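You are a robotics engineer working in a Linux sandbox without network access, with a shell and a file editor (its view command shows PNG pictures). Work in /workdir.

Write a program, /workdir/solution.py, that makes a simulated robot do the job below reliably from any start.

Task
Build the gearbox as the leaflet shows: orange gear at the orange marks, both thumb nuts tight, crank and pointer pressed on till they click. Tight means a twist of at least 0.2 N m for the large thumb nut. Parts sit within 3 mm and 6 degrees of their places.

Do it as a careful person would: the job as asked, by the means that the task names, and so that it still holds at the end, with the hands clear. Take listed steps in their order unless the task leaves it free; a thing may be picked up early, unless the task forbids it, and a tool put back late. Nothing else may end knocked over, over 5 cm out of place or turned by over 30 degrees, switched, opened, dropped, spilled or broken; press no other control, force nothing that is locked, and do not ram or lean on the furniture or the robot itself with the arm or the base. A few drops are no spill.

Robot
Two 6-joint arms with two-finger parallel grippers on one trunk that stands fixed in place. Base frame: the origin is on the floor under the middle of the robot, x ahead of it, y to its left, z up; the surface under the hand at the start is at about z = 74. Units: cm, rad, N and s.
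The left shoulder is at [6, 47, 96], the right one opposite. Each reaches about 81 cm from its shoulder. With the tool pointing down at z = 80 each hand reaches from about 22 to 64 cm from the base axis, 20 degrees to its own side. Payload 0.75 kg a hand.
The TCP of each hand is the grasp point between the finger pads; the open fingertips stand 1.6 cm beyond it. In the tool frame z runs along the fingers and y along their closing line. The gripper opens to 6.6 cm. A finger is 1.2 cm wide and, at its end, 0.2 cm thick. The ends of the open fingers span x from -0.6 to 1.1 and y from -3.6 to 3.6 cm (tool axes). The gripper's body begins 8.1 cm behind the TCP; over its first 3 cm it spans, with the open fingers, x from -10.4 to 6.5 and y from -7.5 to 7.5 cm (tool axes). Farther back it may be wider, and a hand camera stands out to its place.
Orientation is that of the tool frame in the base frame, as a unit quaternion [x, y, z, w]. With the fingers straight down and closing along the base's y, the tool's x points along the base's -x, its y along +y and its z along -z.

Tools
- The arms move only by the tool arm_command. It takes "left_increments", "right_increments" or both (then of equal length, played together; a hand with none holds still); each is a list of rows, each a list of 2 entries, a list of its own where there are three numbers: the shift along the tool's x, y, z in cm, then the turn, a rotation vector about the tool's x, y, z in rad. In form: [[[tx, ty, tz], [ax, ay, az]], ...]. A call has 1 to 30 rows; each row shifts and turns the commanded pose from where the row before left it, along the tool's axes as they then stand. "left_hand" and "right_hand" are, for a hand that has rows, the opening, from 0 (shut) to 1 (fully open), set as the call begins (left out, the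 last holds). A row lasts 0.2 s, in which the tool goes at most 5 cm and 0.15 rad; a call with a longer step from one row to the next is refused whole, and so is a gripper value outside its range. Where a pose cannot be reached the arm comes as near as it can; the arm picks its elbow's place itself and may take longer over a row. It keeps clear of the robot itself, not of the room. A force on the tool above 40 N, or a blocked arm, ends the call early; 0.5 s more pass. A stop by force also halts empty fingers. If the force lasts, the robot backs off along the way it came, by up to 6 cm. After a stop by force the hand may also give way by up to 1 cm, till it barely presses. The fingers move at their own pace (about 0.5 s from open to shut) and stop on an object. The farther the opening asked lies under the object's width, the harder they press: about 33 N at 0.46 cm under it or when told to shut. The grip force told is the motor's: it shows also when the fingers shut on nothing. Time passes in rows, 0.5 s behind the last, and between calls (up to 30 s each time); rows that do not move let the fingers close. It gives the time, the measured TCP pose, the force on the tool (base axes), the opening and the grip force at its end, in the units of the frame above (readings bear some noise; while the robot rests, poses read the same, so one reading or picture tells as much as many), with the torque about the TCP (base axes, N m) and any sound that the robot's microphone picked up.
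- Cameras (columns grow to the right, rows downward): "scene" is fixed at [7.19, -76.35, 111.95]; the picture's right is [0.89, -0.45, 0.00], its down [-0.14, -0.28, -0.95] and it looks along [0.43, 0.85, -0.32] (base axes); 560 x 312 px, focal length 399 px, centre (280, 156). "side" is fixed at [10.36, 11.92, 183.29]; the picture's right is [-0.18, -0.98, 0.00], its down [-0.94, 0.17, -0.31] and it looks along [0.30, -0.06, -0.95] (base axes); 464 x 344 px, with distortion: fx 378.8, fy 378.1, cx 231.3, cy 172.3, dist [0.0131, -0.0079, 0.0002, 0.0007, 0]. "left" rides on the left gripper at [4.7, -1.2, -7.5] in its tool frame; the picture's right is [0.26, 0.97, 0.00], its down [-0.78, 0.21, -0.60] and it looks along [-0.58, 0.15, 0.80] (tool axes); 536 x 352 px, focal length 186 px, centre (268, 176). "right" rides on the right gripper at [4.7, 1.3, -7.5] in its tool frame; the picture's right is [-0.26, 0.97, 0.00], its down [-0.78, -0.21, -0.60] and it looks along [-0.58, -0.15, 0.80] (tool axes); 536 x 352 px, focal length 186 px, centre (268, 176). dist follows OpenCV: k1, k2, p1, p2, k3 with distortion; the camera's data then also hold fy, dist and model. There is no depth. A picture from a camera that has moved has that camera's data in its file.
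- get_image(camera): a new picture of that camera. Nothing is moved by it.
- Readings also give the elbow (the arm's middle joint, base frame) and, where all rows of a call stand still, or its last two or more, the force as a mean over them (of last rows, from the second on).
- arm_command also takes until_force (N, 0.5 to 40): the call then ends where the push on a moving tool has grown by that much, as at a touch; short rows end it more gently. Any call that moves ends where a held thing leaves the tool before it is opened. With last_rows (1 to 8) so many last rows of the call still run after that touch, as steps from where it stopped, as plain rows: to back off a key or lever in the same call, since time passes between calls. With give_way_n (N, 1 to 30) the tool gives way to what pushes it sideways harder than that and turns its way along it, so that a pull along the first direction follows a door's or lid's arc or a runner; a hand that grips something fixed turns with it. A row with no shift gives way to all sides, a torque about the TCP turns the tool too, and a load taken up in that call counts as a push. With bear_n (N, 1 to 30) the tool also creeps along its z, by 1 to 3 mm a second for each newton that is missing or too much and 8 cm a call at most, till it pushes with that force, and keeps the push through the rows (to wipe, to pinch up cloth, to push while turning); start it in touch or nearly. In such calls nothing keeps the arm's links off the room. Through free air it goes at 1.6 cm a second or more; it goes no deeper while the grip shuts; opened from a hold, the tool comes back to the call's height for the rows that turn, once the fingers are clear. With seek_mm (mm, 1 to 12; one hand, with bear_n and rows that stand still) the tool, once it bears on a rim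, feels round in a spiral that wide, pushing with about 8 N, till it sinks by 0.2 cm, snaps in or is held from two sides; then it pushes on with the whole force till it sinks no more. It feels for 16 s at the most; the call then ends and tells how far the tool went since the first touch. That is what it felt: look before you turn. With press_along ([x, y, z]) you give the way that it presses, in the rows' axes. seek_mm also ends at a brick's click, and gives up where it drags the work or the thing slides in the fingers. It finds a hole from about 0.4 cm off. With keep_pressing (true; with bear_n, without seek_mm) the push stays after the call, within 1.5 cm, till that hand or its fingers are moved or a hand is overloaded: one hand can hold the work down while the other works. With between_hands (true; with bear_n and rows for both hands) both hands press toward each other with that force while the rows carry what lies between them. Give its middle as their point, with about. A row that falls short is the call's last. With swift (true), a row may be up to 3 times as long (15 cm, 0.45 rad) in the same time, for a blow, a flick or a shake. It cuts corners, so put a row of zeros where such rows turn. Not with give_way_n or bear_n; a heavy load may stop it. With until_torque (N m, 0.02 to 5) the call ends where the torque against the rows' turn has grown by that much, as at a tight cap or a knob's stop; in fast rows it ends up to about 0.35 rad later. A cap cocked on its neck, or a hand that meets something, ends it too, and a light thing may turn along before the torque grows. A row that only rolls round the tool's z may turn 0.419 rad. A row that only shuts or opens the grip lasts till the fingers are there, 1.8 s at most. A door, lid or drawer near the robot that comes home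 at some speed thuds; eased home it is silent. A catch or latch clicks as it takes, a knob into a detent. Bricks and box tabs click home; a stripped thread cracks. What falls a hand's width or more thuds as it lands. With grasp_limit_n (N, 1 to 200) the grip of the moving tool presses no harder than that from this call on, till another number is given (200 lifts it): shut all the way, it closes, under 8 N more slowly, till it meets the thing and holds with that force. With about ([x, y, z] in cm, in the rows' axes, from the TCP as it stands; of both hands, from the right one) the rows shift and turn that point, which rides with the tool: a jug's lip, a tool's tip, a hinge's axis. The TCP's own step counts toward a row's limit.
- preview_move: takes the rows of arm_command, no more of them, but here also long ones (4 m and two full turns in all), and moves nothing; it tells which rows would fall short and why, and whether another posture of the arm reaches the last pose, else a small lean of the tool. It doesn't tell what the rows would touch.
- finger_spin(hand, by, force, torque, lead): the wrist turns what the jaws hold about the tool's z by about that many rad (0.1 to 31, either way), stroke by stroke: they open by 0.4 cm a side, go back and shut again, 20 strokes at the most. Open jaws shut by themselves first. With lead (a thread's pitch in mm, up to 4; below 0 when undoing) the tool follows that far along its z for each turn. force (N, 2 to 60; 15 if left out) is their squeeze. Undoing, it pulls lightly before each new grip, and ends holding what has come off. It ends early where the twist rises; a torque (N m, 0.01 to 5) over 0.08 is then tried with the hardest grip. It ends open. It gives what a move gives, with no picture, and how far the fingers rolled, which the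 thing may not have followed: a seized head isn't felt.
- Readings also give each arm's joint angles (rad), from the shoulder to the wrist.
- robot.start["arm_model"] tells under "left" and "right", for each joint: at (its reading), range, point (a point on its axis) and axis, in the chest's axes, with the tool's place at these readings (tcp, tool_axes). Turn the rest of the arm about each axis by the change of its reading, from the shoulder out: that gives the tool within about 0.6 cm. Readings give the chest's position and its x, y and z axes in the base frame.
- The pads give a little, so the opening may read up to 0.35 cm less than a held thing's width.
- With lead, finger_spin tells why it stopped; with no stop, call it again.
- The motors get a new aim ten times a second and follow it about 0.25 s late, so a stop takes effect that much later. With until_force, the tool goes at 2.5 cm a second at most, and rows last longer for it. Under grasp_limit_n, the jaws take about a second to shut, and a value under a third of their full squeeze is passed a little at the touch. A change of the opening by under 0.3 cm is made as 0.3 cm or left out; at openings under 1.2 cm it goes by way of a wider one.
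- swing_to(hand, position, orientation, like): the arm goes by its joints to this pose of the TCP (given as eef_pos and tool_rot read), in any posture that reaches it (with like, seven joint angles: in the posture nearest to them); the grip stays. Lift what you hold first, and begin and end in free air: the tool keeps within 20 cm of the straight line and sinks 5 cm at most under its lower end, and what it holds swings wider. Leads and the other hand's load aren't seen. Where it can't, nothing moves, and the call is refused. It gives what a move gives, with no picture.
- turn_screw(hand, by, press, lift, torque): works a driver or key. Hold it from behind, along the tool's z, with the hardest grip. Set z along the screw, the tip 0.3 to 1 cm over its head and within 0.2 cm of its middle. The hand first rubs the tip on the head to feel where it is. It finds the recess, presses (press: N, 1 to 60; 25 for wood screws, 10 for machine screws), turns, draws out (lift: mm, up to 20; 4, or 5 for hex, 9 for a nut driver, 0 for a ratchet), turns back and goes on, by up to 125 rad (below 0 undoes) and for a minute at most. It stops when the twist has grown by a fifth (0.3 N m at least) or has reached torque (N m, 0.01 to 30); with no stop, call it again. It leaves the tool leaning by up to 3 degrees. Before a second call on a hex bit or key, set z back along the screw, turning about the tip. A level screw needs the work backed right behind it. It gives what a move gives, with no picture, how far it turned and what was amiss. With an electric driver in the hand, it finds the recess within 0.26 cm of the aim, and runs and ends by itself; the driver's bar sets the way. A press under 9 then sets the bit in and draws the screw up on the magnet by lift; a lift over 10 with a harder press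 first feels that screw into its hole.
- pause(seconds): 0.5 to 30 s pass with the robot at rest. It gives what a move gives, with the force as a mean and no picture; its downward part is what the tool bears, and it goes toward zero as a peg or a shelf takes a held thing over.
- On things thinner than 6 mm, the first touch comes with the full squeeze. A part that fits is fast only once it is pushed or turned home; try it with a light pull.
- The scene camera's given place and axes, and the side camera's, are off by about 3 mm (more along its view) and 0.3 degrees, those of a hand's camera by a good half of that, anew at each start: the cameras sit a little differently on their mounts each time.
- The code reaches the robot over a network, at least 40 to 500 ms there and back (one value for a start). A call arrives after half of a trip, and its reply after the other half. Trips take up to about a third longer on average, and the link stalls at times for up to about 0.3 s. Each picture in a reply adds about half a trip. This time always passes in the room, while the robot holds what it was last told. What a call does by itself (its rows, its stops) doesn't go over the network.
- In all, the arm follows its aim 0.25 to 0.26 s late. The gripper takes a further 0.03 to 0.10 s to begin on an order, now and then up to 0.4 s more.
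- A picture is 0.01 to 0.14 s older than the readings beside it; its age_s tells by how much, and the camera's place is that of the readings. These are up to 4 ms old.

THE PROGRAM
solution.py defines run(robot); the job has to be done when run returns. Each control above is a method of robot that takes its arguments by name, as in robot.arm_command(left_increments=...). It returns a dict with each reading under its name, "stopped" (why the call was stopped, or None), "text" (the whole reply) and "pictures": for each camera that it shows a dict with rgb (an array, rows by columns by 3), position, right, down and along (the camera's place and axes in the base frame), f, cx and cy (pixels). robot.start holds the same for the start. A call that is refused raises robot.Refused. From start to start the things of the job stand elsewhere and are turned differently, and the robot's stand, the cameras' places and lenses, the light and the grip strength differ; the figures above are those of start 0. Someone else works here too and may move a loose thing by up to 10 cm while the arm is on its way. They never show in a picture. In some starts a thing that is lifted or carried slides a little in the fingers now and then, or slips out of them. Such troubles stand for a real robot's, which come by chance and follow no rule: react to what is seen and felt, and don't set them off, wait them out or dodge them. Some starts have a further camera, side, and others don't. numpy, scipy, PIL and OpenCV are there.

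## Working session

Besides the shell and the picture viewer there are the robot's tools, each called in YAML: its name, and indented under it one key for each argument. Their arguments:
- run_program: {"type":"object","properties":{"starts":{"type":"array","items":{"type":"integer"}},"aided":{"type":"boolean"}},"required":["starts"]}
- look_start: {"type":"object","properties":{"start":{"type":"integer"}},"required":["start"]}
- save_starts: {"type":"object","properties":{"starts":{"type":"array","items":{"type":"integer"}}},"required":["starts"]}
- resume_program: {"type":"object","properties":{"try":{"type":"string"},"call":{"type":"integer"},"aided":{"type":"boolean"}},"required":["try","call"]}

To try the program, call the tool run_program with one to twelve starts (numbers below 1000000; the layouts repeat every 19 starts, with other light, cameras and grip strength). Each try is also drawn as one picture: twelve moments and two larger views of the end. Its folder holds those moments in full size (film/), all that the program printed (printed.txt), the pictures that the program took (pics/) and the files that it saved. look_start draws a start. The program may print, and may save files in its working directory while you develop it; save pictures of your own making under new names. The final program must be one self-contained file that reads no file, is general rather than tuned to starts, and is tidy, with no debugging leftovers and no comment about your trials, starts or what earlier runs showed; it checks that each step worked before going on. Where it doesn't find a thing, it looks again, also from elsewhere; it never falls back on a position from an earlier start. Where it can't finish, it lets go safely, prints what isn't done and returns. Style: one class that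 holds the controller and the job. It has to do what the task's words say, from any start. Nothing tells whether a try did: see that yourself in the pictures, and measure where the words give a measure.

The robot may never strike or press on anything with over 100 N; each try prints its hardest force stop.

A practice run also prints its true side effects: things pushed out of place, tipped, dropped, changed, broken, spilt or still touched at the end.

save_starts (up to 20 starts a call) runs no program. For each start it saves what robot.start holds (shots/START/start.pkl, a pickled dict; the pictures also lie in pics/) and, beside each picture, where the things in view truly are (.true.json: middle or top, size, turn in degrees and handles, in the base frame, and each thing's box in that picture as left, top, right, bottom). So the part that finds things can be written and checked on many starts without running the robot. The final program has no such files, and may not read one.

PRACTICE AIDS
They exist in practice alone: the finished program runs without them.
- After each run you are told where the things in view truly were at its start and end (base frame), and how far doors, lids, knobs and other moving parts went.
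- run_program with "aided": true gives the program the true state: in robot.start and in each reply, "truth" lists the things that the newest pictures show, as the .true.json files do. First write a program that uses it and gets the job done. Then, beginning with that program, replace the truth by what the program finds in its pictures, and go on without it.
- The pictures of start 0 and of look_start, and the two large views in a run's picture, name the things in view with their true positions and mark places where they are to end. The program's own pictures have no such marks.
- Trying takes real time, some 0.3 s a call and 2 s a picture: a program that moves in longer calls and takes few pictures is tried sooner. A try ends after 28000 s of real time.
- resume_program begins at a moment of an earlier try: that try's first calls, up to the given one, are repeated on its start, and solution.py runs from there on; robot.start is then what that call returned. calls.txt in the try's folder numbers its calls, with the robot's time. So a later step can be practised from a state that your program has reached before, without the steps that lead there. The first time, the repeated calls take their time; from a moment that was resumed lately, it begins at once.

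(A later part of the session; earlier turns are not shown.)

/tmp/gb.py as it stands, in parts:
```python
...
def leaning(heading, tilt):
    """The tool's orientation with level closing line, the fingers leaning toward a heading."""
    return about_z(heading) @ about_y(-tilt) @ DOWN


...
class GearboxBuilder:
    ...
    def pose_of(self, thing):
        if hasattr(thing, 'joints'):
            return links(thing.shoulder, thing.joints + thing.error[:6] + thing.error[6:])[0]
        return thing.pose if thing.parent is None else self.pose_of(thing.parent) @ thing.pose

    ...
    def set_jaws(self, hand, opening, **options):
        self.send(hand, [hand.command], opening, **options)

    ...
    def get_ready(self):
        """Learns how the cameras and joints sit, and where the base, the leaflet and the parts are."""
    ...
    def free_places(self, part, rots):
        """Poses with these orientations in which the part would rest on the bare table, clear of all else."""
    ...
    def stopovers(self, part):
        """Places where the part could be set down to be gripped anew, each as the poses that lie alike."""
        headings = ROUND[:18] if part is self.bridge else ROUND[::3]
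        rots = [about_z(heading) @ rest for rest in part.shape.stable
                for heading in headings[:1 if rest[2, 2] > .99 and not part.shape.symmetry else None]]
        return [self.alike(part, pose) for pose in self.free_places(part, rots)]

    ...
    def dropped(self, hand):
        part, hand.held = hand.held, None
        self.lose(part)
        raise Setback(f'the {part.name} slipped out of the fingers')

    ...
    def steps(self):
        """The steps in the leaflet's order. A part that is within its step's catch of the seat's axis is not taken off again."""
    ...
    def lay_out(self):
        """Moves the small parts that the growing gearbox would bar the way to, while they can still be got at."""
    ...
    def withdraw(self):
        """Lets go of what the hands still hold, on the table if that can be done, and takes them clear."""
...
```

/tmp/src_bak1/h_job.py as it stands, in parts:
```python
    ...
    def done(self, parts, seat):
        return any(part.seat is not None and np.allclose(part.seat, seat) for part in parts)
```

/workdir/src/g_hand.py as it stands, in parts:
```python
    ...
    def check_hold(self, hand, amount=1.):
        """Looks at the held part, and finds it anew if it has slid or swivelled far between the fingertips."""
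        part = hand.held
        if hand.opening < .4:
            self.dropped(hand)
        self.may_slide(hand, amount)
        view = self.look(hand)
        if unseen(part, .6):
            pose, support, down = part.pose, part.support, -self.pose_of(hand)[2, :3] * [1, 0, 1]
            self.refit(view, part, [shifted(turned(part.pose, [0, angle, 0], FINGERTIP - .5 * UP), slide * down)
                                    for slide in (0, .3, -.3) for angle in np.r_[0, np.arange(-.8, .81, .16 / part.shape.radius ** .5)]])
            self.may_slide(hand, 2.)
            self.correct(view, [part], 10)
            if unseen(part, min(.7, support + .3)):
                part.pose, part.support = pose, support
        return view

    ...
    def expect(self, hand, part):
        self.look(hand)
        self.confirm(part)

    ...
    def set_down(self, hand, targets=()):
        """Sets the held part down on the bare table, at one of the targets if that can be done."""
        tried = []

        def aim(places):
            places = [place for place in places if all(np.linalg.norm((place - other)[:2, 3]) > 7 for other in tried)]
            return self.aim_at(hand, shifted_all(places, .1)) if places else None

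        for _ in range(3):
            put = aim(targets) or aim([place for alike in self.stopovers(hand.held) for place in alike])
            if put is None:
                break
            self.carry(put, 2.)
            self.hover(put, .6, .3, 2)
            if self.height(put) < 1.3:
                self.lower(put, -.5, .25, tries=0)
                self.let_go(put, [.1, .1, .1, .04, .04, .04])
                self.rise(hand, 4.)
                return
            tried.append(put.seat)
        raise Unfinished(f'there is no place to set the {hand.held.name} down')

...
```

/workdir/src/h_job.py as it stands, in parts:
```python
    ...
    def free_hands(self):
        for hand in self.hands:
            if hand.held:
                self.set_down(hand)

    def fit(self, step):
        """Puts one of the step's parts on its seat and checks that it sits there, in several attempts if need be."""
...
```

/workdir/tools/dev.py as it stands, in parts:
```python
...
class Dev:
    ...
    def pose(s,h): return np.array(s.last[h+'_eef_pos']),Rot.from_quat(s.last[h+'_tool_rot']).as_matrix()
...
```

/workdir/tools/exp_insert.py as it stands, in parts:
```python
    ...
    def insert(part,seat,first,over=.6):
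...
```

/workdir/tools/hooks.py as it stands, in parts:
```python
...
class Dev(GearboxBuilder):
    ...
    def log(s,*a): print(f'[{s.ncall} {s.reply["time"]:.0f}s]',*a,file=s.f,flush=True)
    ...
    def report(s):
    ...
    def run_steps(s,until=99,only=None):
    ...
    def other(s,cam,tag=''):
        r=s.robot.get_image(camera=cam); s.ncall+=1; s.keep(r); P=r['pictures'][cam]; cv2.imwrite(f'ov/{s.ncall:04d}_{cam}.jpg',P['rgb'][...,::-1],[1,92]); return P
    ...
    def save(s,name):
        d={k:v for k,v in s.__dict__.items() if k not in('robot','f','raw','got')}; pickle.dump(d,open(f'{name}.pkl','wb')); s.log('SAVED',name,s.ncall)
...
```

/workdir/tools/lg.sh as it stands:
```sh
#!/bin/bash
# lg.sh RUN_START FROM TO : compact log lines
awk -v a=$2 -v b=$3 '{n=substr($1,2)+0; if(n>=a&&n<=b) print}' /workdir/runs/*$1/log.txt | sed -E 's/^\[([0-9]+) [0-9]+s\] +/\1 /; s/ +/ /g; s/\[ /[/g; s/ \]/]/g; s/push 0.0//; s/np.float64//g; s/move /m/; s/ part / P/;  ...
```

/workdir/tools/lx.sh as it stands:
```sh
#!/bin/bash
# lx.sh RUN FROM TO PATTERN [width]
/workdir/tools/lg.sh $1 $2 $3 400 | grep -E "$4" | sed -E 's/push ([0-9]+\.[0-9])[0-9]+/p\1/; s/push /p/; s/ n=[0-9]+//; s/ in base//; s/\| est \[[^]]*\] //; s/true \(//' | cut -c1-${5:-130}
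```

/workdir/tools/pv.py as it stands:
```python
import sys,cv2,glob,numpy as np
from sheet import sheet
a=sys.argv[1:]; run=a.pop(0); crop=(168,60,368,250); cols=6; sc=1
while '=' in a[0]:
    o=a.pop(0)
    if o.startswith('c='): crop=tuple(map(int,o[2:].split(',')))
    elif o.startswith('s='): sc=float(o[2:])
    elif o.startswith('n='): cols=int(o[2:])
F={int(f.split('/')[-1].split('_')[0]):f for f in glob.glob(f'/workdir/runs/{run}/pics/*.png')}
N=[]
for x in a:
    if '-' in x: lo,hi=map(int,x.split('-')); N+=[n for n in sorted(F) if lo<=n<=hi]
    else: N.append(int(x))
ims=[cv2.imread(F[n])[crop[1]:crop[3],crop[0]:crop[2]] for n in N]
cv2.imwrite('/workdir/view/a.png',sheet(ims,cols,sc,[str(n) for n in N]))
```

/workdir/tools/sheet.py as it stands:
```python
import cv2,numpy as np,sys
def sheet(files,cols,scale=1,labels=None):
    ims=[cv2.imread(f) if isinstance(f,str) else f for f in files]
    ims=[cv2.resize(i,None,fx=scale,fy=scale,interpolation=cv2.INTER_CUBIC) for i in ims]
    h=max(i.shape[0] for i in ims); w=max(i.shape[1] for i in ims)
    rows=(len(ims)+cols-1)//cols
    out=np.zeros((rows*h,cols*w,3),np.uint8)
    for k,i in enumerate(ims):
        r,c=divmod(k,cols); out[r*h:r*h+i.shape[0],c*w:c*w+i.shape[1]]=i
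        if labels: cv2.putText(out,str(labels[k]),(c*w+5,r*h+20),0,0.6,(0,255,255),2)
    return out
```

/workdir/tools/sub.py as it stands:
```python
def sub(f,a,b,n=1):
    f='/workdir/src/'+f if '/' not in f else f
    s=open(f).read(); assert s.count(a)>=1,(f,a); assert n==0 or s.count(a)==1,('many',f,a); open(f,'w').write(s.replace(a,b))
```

```bash
cd /workdir; for n in 162 165 168 171; do echo "--- $n"; tools/lx.sh 049_start$n 120 9999 "DROP|INSPECT|TAKE|DONE|TROUBLE|Traceback|PRINT|RETRY" 150; done
```

```text
--- 162
147 DONE 0 in 29 calls sup 1.0 bearing [-5.96 -0.01 1.78] axis [0.014 -0.005] | [43.9, 20.0, 76.2], 1, [75.7, 76.6])
147 TAKE bearing right cost 3.13 grip 15.0 final False at [48.5 -3.2 75.3] tilt 0
171 TAKE bearing left cost 0.21 grip 0.0 final True at [32.1 2.2 74.3] tilt 0
188 DROP bearing -7.7 -1.6 5.0
189 PRINT Setback: the bearing slipped out of the fingers; trying again.
189 RETRY bearing lost True stayed False
195 INSPECT RAISED bearing [43.6 20.3 76.2] -> [([41.6, 20.3, 76.8], 3, (1.0))]
195 TAKE bearing left cost 1.09 grip 8.0 final True at [41.6 20.3 76.8] tilt 3
260 DONE 1 in 113 calls sup 1.0 bearing [-2 0.01 1.78] axis [-0.03 -0.025] | [44.1, 16.5, 76.1], 4, [75.6, 76.6])
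260 TAKE bearing left cost 2.08 grip 29.0 final True at [42.6 -8.5 75.3] tilt 1
313 DONE 2 in 53 calls sup 1.0 bearing [1.99 -0.04 1.77] axis [0.005 0.007] | [44.7, 12.6, 76.1], 1, [75.7, 76.6])
313 TAKE bearing right cost 3.52 grip 8.0 final False at [48.8 -8.2 75.3] tilt 0
337 TAKE bearing left cost 0.9 grip 15.0 final True at [32.1 -3.8 74.3] tilt 0
351 DROP bearing 4.4 2.8 6.0
352 PRINT Setback: the bearing slipped out of the fingers; trying again.
352 RETRY bearing lost True stayed False
357 INSPECT RAISED bearing [43.1 20.6 76.2] -> [([47.5, 10.7, 76.6], 1, (1.0))]
357 TAKE bearing left cost 1.2 grip 8.0 final True at [47.5 10.7 76.6] tilt 1
420 DONE 3 in 107 calls sup 1.0 bearing [5.99 0 1.7] axis [-0.035 0.002] | [45.1, 8.6, 76.1], 3, [75.6, 76.5])
420 TAKE orange gear left cost 0.0 grip 0.0 final True at [60.4 51.1 78.8] tilt 0
478 DONE 4 in 58 calls sup 0.85 orange gear [-5.96 -0.02 1.34] axis [0.012 -0.017] | [43.5, 20.4, 79.8], 1, [75.1, 84.5])
478 TAKE blue gear left cost 0.99 grip 22.0 final True at [69 46.3 78] tilt 0
499 DROP blue gear 4.2 -1.0 4.0
500 PRINT Setback: the blue gear slipped out of the fingers; trying again.
500 RETRY blue gear lost True stayed False
505 INSPECT RAISED blue gear [43 20.7 76.2] -> [([43.6, 10.7, 80.0], 0, (0.92))]
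505 TAKE blue gear left cost 0.17 grip 0.0 final True at [43.6 10.7 80] tilt 0
537 DONE 5 in 59 calls sup 0.73 blue gear [-1.97 -0 1.19] axis [-0.035 -0.02] | [43.9, 16.6, 78.9], 3, [74.8, 83.0])
--- 165
140 DONE 0 in 26 calls sup 1.0 bearing [-5.92 -0.03 1.73] axis [0.008 0.002] | [43.1, 0.3, 76.1], 0, [75.7, 76.5])
140 TAKE bearing right cost 0.29 grip 8.0 final True at [45.9 -24.5 75.2] tilt 0
152 DROP bearing -0.7 0.5 5.0
153 PRINT Setback: the bearing slipped out of the fingers; trying again.
162 RETRY bearing lost True stayed False
167 INSPECT RAISED bearing [42.6 0.4 76.2] -> [([43.7, -4.7, 76.5], 0, (1.0))]
167 TAKE bearing right cost 0.41 grip 8.0 final True at [43.7 -4.7 76.5] tilt 0
189 DONE 1 in 49 calls sup 1.0 bearing [-1.91 0.01 1.71] axis [0.016 0.008] | [43.6, -3.7, 76.0], 1, [75.6, 76.5])
189 TAKE bearing right cost 0.5 grip 8.0 final True at [38.8 -28.3 75.3] tilt 0
211 DONE 2 in 22 calls sup 1.0 bearing [2.04 0.01 1.7] axis [-0.008 -0.023] | [44.1, -7.6, 76.1], 1, [75.7, 76.5])
211 TAKE bearing right cost 1.39 grip 8.0 final True at [44.9 -29.4 75.3] tilt 0
224 DROP bearing 6.0 2.9 6.0
225 PRINT Setback: the bearing slipped out of the fingers; trying again.
225 RETRY bearing lost True stayed False
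232 INSPECT RAISED bearing [42.5 0.4 76.2] -> [([47.2, -10.8, 76.7], 1, (1.0))]
232 TAKE bearing right cost 2.55 grip 8.0 final True at [47.2 -10.8 76.7] tilt 1
260 DONE 3 in 49 calls sup 1.0 bearing [6.02 0.02 1.76] axis [0.018 -0.007] | [44.6, -11.6, 76.1], 1, [75.7, 76.5])
260 TAKE orange gear left cost 0.43 grip 15.0 final True at [49.5 27.7 79] tilt 1
294 DONE 4 in 34 calls sup 0.88 orange gear [-5.94 0 1.2] axis [-0.011 -0.008] | [43.1, 0.3, 79.7], 0, [75.0, 84.4])
294 TAKE blue gear left cost 1.41 grip 15.0 final True at [27.5 31.2 77.6] tilt 0
308 DROP blue gear 0.8 -1.5 4.0
309 PRINT Setback: the blue gear slipped out of the fingers; trying again.
319 RETRY blue gear lost True stayed False
323 INSPECT RAISED blue gear [42.7 0.3 76.2] -> [([41.6, -6.1, 79.9], 1, (0.9))]
323 TAKE blue gear right cost 0.13 grip 8.0 final True at [41.6 -6.1 79.9] tilt 1
353 DONE 5 in 59 calls sup 0.83 blue gear [-1.97 -0.01 1.11] axis [0.02 0.009] | [43.6, -3.7, 78.9], 1, [75.0, 82.8])
--- 168
139 TAKE bearing left cost 1.41 grip 8.0 final True at [32 -3.9 74.4] tilt 1
192 DONE 0 in 73 calls sup 1.0 bearing [-6.04 -0.01 1.74] axis [-0.026 0.001] | [47.0, 16.9, 76.1], 2, [75.7, 76.6])
192 TAKE bearing left cost 2.86 grip 29.0 final True at [43.6 -9.5 75.3] tilt 0
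211 DROP bearing -4.1 -2.8 5.0
212 PRINT Setback: the bearing slipped out of the fingers; trying again.
212 RETRY bearing lost True stayed False
217 INSPECT RAISED bearing [46.8 16.9 76.1] -> [([44.1, 14.9, 76.5], 0, (1.0))]
217 TAKE bearing left cost 0.52 grip 0.0 final True at [44.1 14.9 76.5] tilt 0
278 DONE 1 in 86 calls sup 1.0 bearing [-1.96 -0.03 1.78] axis [-0.036 -0.014] | [46.9, 13.0, 76.1], 2, [75.6, 76.5])
278 TAKE bearing right cost 2.82 grip 0.0 final False at [50.1 -14 75.3] tilt 0
302 TAKE bearing left cost 0.31 grip 8.0 final True at [32.1 -3.8 74.4] tilt 1
349 DONE 2 in 71 calls sup 1.0 bearing [2.01 0.02 1.78] axis [0.025 0] | [47.1, 9.0, 76.2], 2, [75.7, 76.6])
349 TAKE bearing right cost 3.42 grip 0.0 final False at [43.9 -14.4 75.3] tilt 0
370 TAKE bearing left cost 0.91 grip 15.0 final True at [32.1 -3.9 74.4] tilt 0
383 DROP bearing 6.6 -2.8 6.0
384 PRINT Setback: the bearing slipped out of the fingers; trying again.
384 RETRY bearing lost True stayed False
389 INSPECT RAISED bearing [46.8 17.1 76.1] -> [([44.4, 4.4, 76.5], 0, None)]
389 TAKE bearing left cost 1.31 grip 15.0 final True at [44.4 4.4 76.5] tilt 0
456 DONE 3 in 107 calls sup 1.0 bearing [6.02 0.02 1.77] axis [-0.043 -0.033] | [47.0, 5.1, 76.1], 4, [75.6, 76.6])
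456 TAKE orange gear left cost 0.0 grip 0.0 final True at [39.3 54.8 78.5] tilt 0
493 DONE 4 in 37 calls sup 0.84 orange gear [-5.95 0.03 1.34] axis [-0.035 -0.018] | [46.7, 17.2, 79.8], 2, [75.1, 84.5])
493 TAKE blue gear left cost 0.0 grip 0.0 final True at [31.8 7.6 77.9] tilt 0
496 PRINT Setback: the blue gear is not where it was; trying again.
505 INSPECT blue gear [31.8 7.5 78] -> [([32.0, 7.4, 77.7], 1, (0.88))]
505 TAKE blue gear left cost 0.14 grip 0.0 final True at [32 7.4 77.7] tilt 1
521 DROP blue gear 2.4 -1.6 4.0
522 PRINT Setback: the blue gear slipped out of the fingers; trying again.
522 RETRY blue gear lost True stayed False
527 INSPECT RAISED blue gear [46.6 17.1 76.1] -> [([44.8, 8.8, 80.0], 0, (0.85))]
527 TAKE blue gear left cost 0.4 grip 0.0 final True at [44.8 8.8 80] tilt 0
561 DONE 5 in 68 calls sup 0.53 blue gear [-1.98 0.02 1.26] axis [-0.009 -0.019] | [46.7, 13.2, 78.9], 1, [75.0, 82.9])
--- 171
150 DONE 0 in 31 calls sup 1.0 bearing [-5.96 0.01 1.72] axis [-0.013 -0.008] | [42.5, 10.3, 76.1], 1, [75.7, 76.5])
150 TAKE bearing right cost 1.81 grip 22.0 final True at [45.5 -13.9 75.3] tilt 0
169 DROP bearing -7.2 1.6 5.0
170 PRINT Setback: the bearing slipped out of the fingers; trying again.
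179 RETRY bearing lost True stayed False
184 INSPECT RAISED bearing [42.7 10.3 76.2] -> [([43.0, 8.4, 76.6], 4, (0.84))]
184 TAKE bearing left cost 0.66 grip 0.0 final True at [43 8.4 76.6] tilt 4
246 DONE 1 in 96 calls sup 1.0 bearing [-1.89 0.1 1.68] axis [-0.015 0.004] | [42.7, 7.4, 76.2], 1, [75.8, 76.6])
246 TAKE bearing right cost 1.48 grip 22.0 final True at [45.1 -18.8 75.4] tilt 0
269 DONE 2 in 23 calls sup 1.0 bearing [2.04 -0.03 1.68] axis [-0.001 0.016] | [43.3, 3.4, 76.0], 1, [75.6, 76.5])
269 TAKE bearing right cost 3.39 grip 0.0 final False at [38.9 -18.4 75.3] tilt 0
288 TAKE bearing left cost 0.89 grip 15.0 final True at [32.1 -4 74.5] tilt 1
297 PRINT Setback: the bearing is not where it was; trying again.
308 INSPECT bearing [34.5 4.9 75.1] -> [([34.6, 5.1, 74.5], 1, (1.0))]
308 TAKE bearing left cost 1.13 grip 15.0 final True at [34.6 5.1 74.5] tilt 1
323 DROP bearing 3.1 2.3 6.0
324 PRINT Setback: the bearing slipped out of the fingers; trying again.
324 RETRY bearing lost True stayed False
329 INSPECT RAISED bearing [42.3 11.4 76.2] -> [([46.2, 2.6, 76.3], 0, (1.0))]
329 TAKE bearing left cost 2.42 grip 15.0 final True at [46.2 2.6 76.3] tilt 0
356 DONE 3 in 87 calls sup 1.0 bearing [6.08 -0 1.74] axis [-0.039 -0.018] | [43.8, -0.5, 76.1], 2, [75.7, 76.6])
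356 TAKE orange gear left cost 0.12 grip 8.0 final True at [54 17 78.7] tilt 1
385 DONE 4 in 29 calls sup 0.96 orange gear [-5.88 0.03 1.18] axis [-0.024 -0.027] | [42.0, 11.4, 79.8], 1, [75.1, 84.4])
385 TAKE blue gear left cost 0.0 grip 0.0 final True at [28.3 33.3 77.7] tilt 1
399 DROP blue gear 3.8 -0.4 4.0
400 PRINT Setback: the blue gear slipped out of the fingers; trying again.
400 RETRY blue gear lost True stayed False
405 INSPECT RAISED blue gear [42.3 11.4 76.2] -> [([43.2, 1.8, 80.0], 1, (0.89))]
405 TAKE blue gear left cost 0.58 grip 15.0 final True at [43.2 1.8 80] tilt 1
432 DONE 5 in 47 calls sup 0.89 blue gear [-1.95 0.01 1.22] axis [0.001 0.002] | [42.7, 7.4, 79.0], 1, [75.1, 82.9])
```

```bash
cd /workdir; tools/lg.sh 049_start164 440 470 170 | head -50; echo; tools/lg.sh 049_start170 320 345 170 | head -40; tools/lg.sh 049_start164 318 345 170 | head -40
```

```text
440 LOSE pointer
441 ml n=3 e[0.8 0.8 -1.6] F [0 1 -2]  
442 ml n=13 e[0.6 0.8 -0.3] F [4 -3 -0]  
443 look l 
444 ml n=19 e[-1 -0.3 -0.4] F [-5 3 -1]  
445 look l 
445 INSPECT RAISED pointer [51.9 11.1 82.1] -> [([51.0, 7.8, 82.5], 1, (0.69))]
445 FOUND pointer 1
445 ONBASE pointer in base [-2.24 -0.27 7.7] axis [0.014 0.001] | est [50.95 7.77 82.5] | true None
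446 TAKE pointer left cost 3.48 grip 29.0 final True at [51 7.8 82.5] tilt 1
447 ml n=12 e[0.1 -0.5 0.7] F [1 -0 1]  
448 look l poin:0.6
449 ml n=7 e[1.1 0.3 0.5] F [1 -0 1]  
450 look l poin:0.7 brid:0.7
451 ml n=4 e[1.1 -0.1 0.5] F [1 -0 4]  
452 ml n=2 e[0.9 -0.1 0.5] F [-4 3 2]  
453 look l poin:0.6 brid:0.7
454 ml n=2 e[0.8 0 1.1] F [-2 4 2]  
455 ml n=2 e[0.7 -0.5 1.1] F [3 -2 3]  
456 ml n=2 e[0.4 0 1] F [0 -0 4]  
457 ml n=2 e[0.8 -0.4 1.1] F [-2 1 2]  
459 ml n=7 e[-0.2 0.8 -1.3] F [0 0 -3]  P[-2.4 -0.46 10.11] [0.06 -0.01]
460 look l poin:0.5 brid:0.7
460 REFIT pointer [0.16 0 -0.68] [0 27 -0]
460 in hand [0.66 -0.2 0.6] [-0.52 0.01] open 1.54
460 RETAKEN pointer
460 TROUBLE there is no place to set the pointer down
460 === TEST 12
460 TROUBLE there is no place to set the pointer down
462 ml n=23 e[-0.4 -1.7 -0.8] F [2 -1 0]  
463 mr n=4 e[0.2 -0.2 -1.1] F [-2 -1 -1]  
463 END [] cpu 34

320 ml n=19 e[-0.8 0.6 -0.4] F [-2 4 -0]  
321 look l 
322 ml n=19 e[1 0.7 -1] F [-3 2 -0]  
323 look l 
323 INSPECT RAISED crank [49.5 7 82.1] -> [([49.3, -5.3, 83.6], 38, (0.71))]
323 FOUND crank 1
323 ONBASE crank in base [8.13 0.48 8.83] axis [-0.593 -0.157] | est [49.31 -5.27 83.64] | true None
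324 TAKE crank left cost 2.89 grip 8.0 final True at [49.3 -5.3 83.6] tilt 38
325 ml n=10 e[-0.7 -1.6 -0.3] F [-3 3 0]  
326 look l cran:0.7 bear:0.5
327 ml n=7 e[-0.6 0.1 -0] F [0 0 2]  
328 look l cran:0.6 bear:0.7 bear:0.2
329 ml n=4 e[-1 -0.2 -0.2] F [-4 4 1]  
330 look l cran:0.6 brid:0.7 bear:0.7
331 ml n=2 e[-0.4 0.5 -3] F [-2 1 1]  
332 ml n=2 e[0.4 0.3 -1.4] F [5 -5 -2]  
333 ml n=2 e[0.6 0.2 -1.1] F [4 -5 -1]  
334 ml n=2 e[0.9 0.8 -1.5] F [0 1 -2]  
336 ml n=7 e[0.7 -1.2 0.9] F [2 -2 -2]  P[8.43 0.57 11.32] [-0.61 -0.13]
337 look l cran:0.7 brid:0.7 bear:0.4
337 in hand [-0.2 0.04 0.08] [0.01 -0] open 1.81
337 RETAKEN crank
337 TROUBLE there is no place to set the crank down
337 === TEST 15
337 TROUBLE there is no place to set the crank down
337 === TEST 17
337 TROUBLE there is no place to set the crank down
337 === TEST 12
337 TROUBLE there is no place to set the crank down
339 ml n=27 e[-0.5 0.3 0] F [3 -0 1]  
340 mr n=4 e[-1 -0.2 -0.8] F [-2 -0 -1]  
340 END [] cpu 31
319 mr n=32 e[-0.9 -0.1 -0.5] F [1 1 0]  P[9.06 -19.97 2] [0 -0]
320 look r thum:0.9
321 mr n=4 e[0.7 1.4 0.1] F [-0 -1 2]  P[8.9 -19.81 0.68] [0.01 -0.01]
322 look r thum:0.9
323 mr n=3 e[0.5 0.5 -0.1] F [-1 -2 2]  P[8.99 -19.82 0.46] [0 -0.01]
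324 mr n=3 e[0.6 0.4 -0.1] F [-1 -2 1]  P[9 -19.81 0.21] [0 -0.01]
325 mr n=3 e[0.6 0.3 0.5] F [-3 -4 2]  P[9.02 -19.81 0.02] [-0 -0]
326 mr n=3 e[0.9 0.7 3] F [0 -0 8]  P[8.99 -19.77 0.02] [0 -0.01]
326 RELEASE thumb nut in base [8.99 -19.77 0.02] axis [0.001 -0.006] | est [32.1 -3.93 74.69] | true None
328 mr n=8 e[0.4 0.8 -0.5] F [-1 0 -2]  
329 look r 
329 TAKE thumb nut left cost 0.14 grip 8.0 final True at [32.1 -3.9 74.6] tilt 1
330 mr n=27 e[0.4 0.9 0.3] F [2 1 1]  
331 ml n=27 e[-0.5 -0.6 1] F [1 -0 1]  
332 look l thum:0.0
332 LOSE thumb nut
332 TROUBLE the thumb nut is not where it was
332 === TEST 11
333 ml n=29 e[-0.2 -0.5 0.2] F [2 -1 1]  
334 mr n=22 e[1 0.3 -1.9] F [-2 -4 -1]  
335 look r brid:0.6
336 mr n=11 e[-0.3 0.1 0.4] F [3 4 1]  
337 look r brid:0.7
337 CAND thumb nut [([32, -11], 0.9)]
338 mr n=18 e[1.5 -0.3 0.4] F [2 3 -1]  
339 look r brid:0.5
340 mr n=23 e[-0.4 -0.4 -1.4] F [-2 -1 0]  
341 look r 
341 INSPECT thumb nut [31.8 -10.8 74.9] -> [([32.0, -10.6, 74.3], 1, (1.0))]
341 TAKE bearing right cost 3.54 grip 8.0 final False at [49.2 -13.5 75.3] tilt 1
342 mr n=17 e[0.1 -1 -0.8] F [0 0 1]  
343 look r 
344 mr n=7 e[-0.2 0.1 0.7] F [2 -0 1]  
345 look r 
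```

```bash
cd /workdir/tools; python - <<'E'
from sub import sub
sub('g_hand.py', '''        """Sets the held part down on the bare table, at one of the targets if that can be done."""
        tried = []
''', '''        """Sets the held part down on the bare table: at one of the targets, else as it rests best, else as it is held."""
        tried = []
''')
sub('g_hand.py', '''            put = aim(targets) or aim([place for alike in self.stopovers(hand.held) for place in alike])
''', '''            put = aim(targets) or aim([place for alike in self.stopovers(hand.held) for place in alike])
            put = put or aim(self.free_places(hand.held, [leaning(heading, .1) @ hand.held.pose[:3, :3] for heading in ROUND[::3]]))
''')
sub('h_job.py', '''            if hand.held:
                self.set_down(hand)

    def fit(self''', '''            part = hand.held
            if part:
                self.set_down(hand)
                self.expect(hand, part)

    def fit(self''')
E
cd /workdir; python - <<'E'
import pickle,glob
print(glob.glob('runs/049_start170/*'))
E
grep -c "" runs/049_start161/log.txt; tools/lx.sh 049_start161 0 360 "CAND|INSPECT|REPORT|PRINT|TAKE" 190 | head -50
```

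```text
['runs/049_start170/log.txt', 'runs/049_start170/film', 'runs/049_start170/calls.txt', 'runs/049_start170/solution.py', 'runs/049_start170/ov', 'runs/049_start170/s10.pkl', 'runs/049_start170/s9.pkl', 'runs/049_start170/survey.pkl', 'runs/049_start170/s11.pkl', 'runs/049_start170/s0.pkl', 'runs/049_start170/printed.txt', 'runs/049_start170/insp', 'runs/049_start170/pics', 'runs/049_start170/film.png']
562
64 CAND orange gear [([56, 18], 1.01), ([32, 19], 0.64)]
69 INSPECT orange gear [56.3 17.5 78.9] -> [([55.6, 16.4, 79.0], 1, (0.76))]
69 CAND blue gear [([34, -2], 1.3), ([46, -45], 0.02)]
74 INSPECT blue gear [34.3 -2.2 78] -> [([34.3, -2.2, 77.9], 0, (0.88))]
74 CAND yellow gear [([33, 23], 0.97)]
79 INSPECT yellow gear [33.3 22.8 78] -> [([33.2, 22.9, 77.7], 1, (0.92))]
79 CAND green gear [([43, 41], 1.18)]
83 INSPECT green gear [42.7 40.5 78.9] -> [([42.8, 40.5, 78.5], 1, (0.79))]
83 CAND pointer [([29, 31], 1.17), ([50, -24], 0.46), ([43, -23], 0.46), ([43, -28], 0.45), ([43, -38], 0.24), ([49, -29], 0.22)]
87 INSPECT pointer [28.7 31.5 75] -> [([28.6, 31.6, 74.4], 1, (0.98))]
87 CAND crank [([34, 16], 0.83)]
91 INSPECT crank [34 15.8 75.1] -> [([33.8, 15.7, 74.8], 97, (0.9))]
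91 CAND sleeve [([51, 28], 0.86), ([52, 42], 0.83), ([30, 56], 0.22), ([53, 68], 0.2), ([50, 78], 0.18), ([57, -21], 0.17), ([53, 58], 0.17)]
95 INSPECT sleeve [51.4 28 76.8] -> [([51.3, 27.9, 76.5], 1, (0.94))]
99 INSPECT sleeve [51.5 42.2 76.6] -> [([51.7, 42.1, 76.4], 1, (1.0))]
99 CAND bridge [([55, -33], 1.14), ([52, 21], 0.3), ([55, 32], 0.15)]
104 INSPECT bridge [55.3 -33.4 75.6] -> [([55.0, -33.7, 75.7], 0, (0.8))]
104 CAND thumb nut [([49, -44], 1.41), ([28, -38], 0.88)]
108 INSPECT thumb nut [48.5 -43.6 74.9] -> [([48.6, -43.5, 74.7], 1, (1.0))]
112 INSPECT thumb nut [27.7 -38.3 74.9] -> [([27.4, -38.4, 74.1], 0, (1.0))]
112 CAND bearing [([43, -23], 1.41), ([50, -23], 1.39), ([49, -29], 1.39), ([43, -28], 1.37), ([43, -33], 1.35), ([49, -33], 1.29), ([43, -38], 1.29), ([49, -39], 1.14), ([47, 5], 0.04)]
116 INSPECT bearing [43 -23.3 75.1] -> [([43.0, -23.3, 75.2], 0, (1.0)), ([49.1, -28.6, 75.2], 0, (1.0)), ([42.8, -28.3, 75.3], 1, (1.0)), ([48.9, -33.6, 75.2], 0, (1.0)), ([49.3, -23.5, 75.
120 INSPECT bearing [42.7 -33.4 75.1] -> [([42.7, -33.3, 75.3], 0, (1.0)), ([48.8, -38.6, 75.1], 0, (1.0)), ([42.5, -38.3, 75.3], 1, (1.0))]
120 REPORT ['MISSING green gear shaft [44.6, 46.9, 76.5] t118'] cpu 20
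120 TAKE sleeve left cost 0.16 grip 8.0 final True at [51.3 27.9 76.6] tilt 1
150 TAKE sleeve left cost 2.63 grip 0.0 final False at [51.7 42.2 76.4] tilt 1
170 PRINT Setback: the sleeve is not where it was; trying again.
175 CAND sleeve [([30, -5], 0.72), ([21, 6], 0.17), ([54, -23], 0.17), ([43, -20], 0.12), ([22, -21], 0.09), ([53, -20], 0.02)]
179 INSPECT sleeve [29.9 -5.3 75] -> [([29.9, -5.1, 74.8], 90, (1.0))]
189 TAKE sleeve left cost 1.0 grip 0.0 final False at [29.9 -5.2 74.8] tilt 89
216 CAND sleeve [([52, 44], 0.5), ([48, 69], 0.16), ([53, 33], 0.1), ([43, 34], 0.06)]
222 INSPECT sleeve [52.2 44.2 75] -> [([52.3, 44.2, 74.8], 90, (1.0))]
222 TAKE sleeve left cost 5.68 grip 60.0 final True at [52.3 44.2 74.8] tilt 90
256 TAKE bridge right cost 0.46 grip 8.0 final True at [55.2 -33.7 75.8] tilt 0
287 TAKE crank left cost 5.41 grip 58.0 final True at [33.8 15.8 74.9] tilt 97
308 INSPECT RAISED crank [45 -0.4 82.1] -> [([45.9, -3.0, 83.0], 105, (0.92))]
319 TAKE crank right cost 0.53 grip 0.0 final False at [45.8 -3 82.8] tilt 106
342 CAND crank [([32, -22], 0.35)]
346 INSPECT crank [32.4 -22 75.1] -> [([32.3, -22.0, 74.8], 97, (1.0))]
346 TAKE crank right cost 6.27 grip 65.0 final True at [32.3 -22 74.8] tilt 97
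358 RETAKEN crank
```

```bash
cd /workdir; tools/lg.sh 049_start161 80 104 130 | grep -v CAND; cd tools; python pv.py 049_start161 c=0,0,536,260 n=3 s=.9 108-135
```

```text
80 ml n=22 e[-0.5 -0.2 0.3] F [2 -1 -0]  
81 look l 
82 ml n=21 e[-0.7 0.3 -0.7] F [-2 -1 -0]  
83 look l 
83 INSPECT green gear [42.7 40.5 78.9] -> [([42.8, 40.5, 78.5], 1, (0.79))]
84 ml n=17 e[1.1 -0.8 1] F [2 -1 -1]  
85 look l 
86 ml n=14 e[-0.1 -0.3 0.9] F [2 -1 -1]  
87 look l 
87 INSPECT pointer [28.7 31.5 75] -> [([28.6, 31.6, 74.4], 1, (0.98))]
88 ml n=20 e[1 0.4 -1.9] F [-1 2 1]  
89 look l 
90 ml n=25 e[-0.4 -0.9 -1] F [-2 1 0]  
91 look l 
91 INSPECT crank [34 15.8 75.1] -> [([33.8, 15.7, 74.8], 97, (0.9))]
92 ml n=22 e[-0.5 0.3 -1.3] F [-2 1 0]  
93 look l 
94 ml n=22 e[-0.6 -0.6 -0.3] F [-3 1 0]  
95 look l 
95 INSPECT sleeve [51.4 28 76.8] -> [([51.3, 27.9, 76.5], 1, (0.94))]
96 ml n=22 e[-0.7 -1 -0.8] F [3 -1 -1]  
97 look l gree:0.1
98 ml n=24 e[0 0.8 -1.2] F [-3 -1 0]  
99 look l gree:0.0
99 INSPECT sleeve [51.5 42.2 76.6] -> [([51.7, 42.1, 76.4], 1, (1.0))]
100 ml n=14 e[0.3 -1 0.6] F [2 -0 0]  
101 mr n=15 e[-0.2 0.4 -0.6] F [-3 -2 1]  
102 look r 
103 mr n=21 e[0.1 -0 -0.5] F [-3 -0 0]  
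104 look r 
104 INSPECT bridge [55.3 -33.4 75.6] -> [([55.0, -33.7, 75.7], 0, (0.8))]
```

View /workdir/view/a.png

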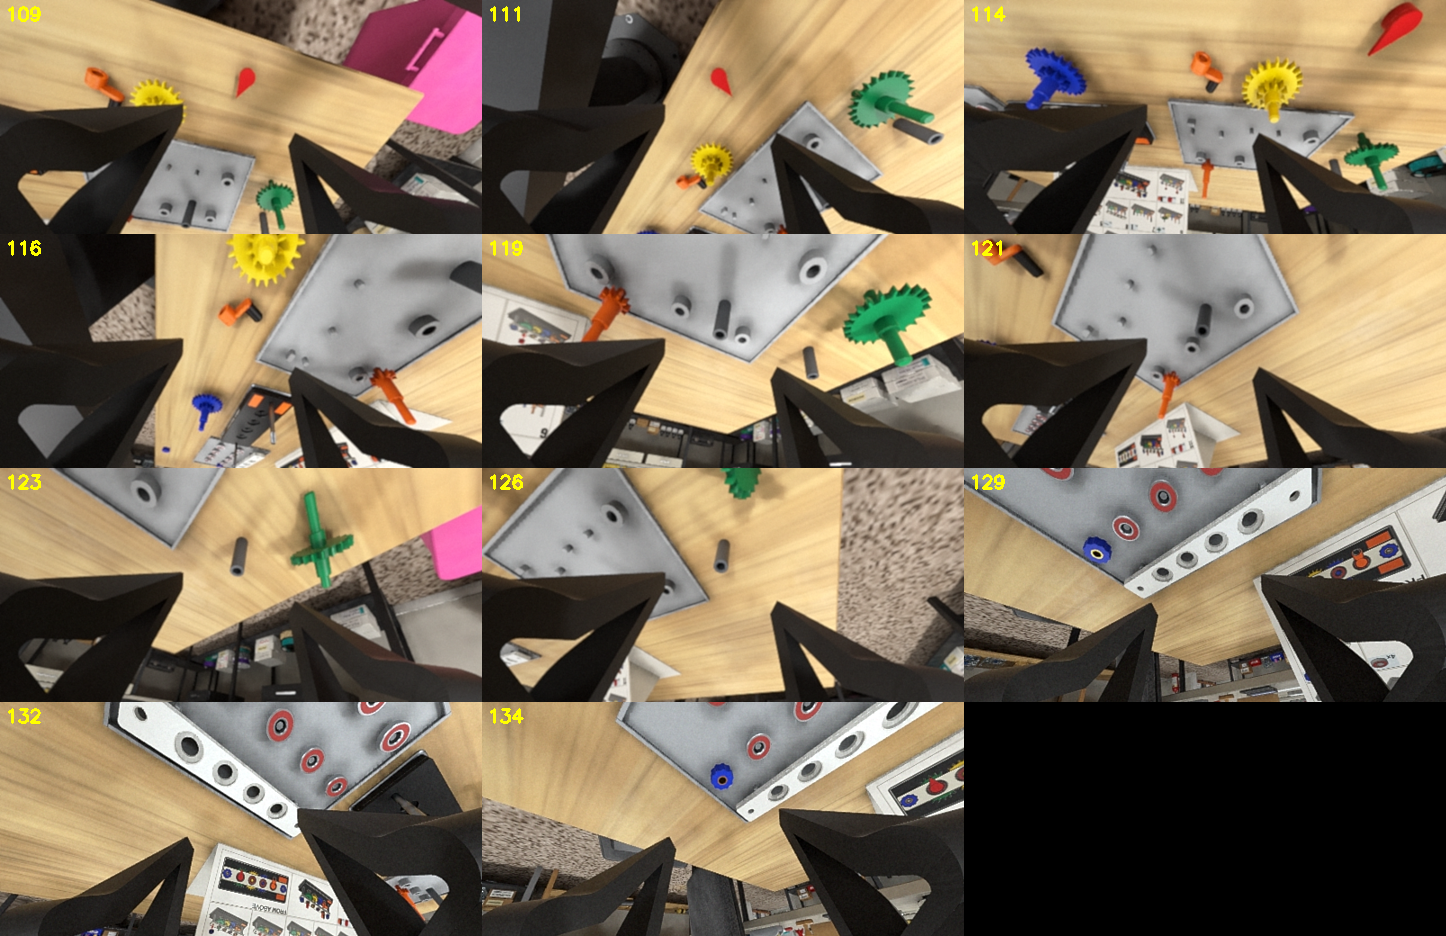

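```bash
cd /workdir/tools; cat > dev_drop2.py <<'E'
import sys; sys.path.insert(0,'/workdir/tools')
from hooks import *
N=int(os.getcwd().split('start')[-1]); rng=np.random.default_rng(N)
class T(Dev):
    drops={}; step=None
    def drop(s,put,x,y,h):
        B=s.pose_of(s.base); aside=B[:3,:3]@[x-put.seat[0,3],y,0]
        Dev.carry(s,put,h-put.seat[2,3],aside)
        s.log('DROP',put.part.name,round(x,1),round(y,1),round(h,1)); s.set_jaws(put.hand,min(WIDEST,put.hand.opening+1.5)); s.other('scene'); s.dropped(put.hand)
    def carry(s,put,*a,**k):
        if put.parent is s.base and s.step in s.drops: s.drop(put,*s.drops.pop(s.step))
        super().carry(put,*a,**k)
def run(robot):
    b=T(robot); b.get_ready(); b.report(); b.lay_out(); b.save('s0'); u=rng.uniform; S=b.steps(); b.drops={}
    ks=[rng.choice([6,7]),*rng.choice([11,12,13,14],2,replace=False),rng.choice([15,16]),17,18]+[rng.choice([8,9])]*(N%3==0)+[10]*(N%4==1)
    for k in ks: b.drops[int(k)]=(S[k].seat[0,3]+u(-3,3),u(-2.5,2.5),u(11,13) if k>7 else u(6,12))
    if b.run_steps(11):
        for k in range(11,19): b.run_steps(only=[k])
    b.withdraw(); b.log('END',b.doubts,'cpu',round(time.process_time()))
E
cp dev_drop2.py ../solution.py; python -c "import hooks"
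```

```text
(no output)
```

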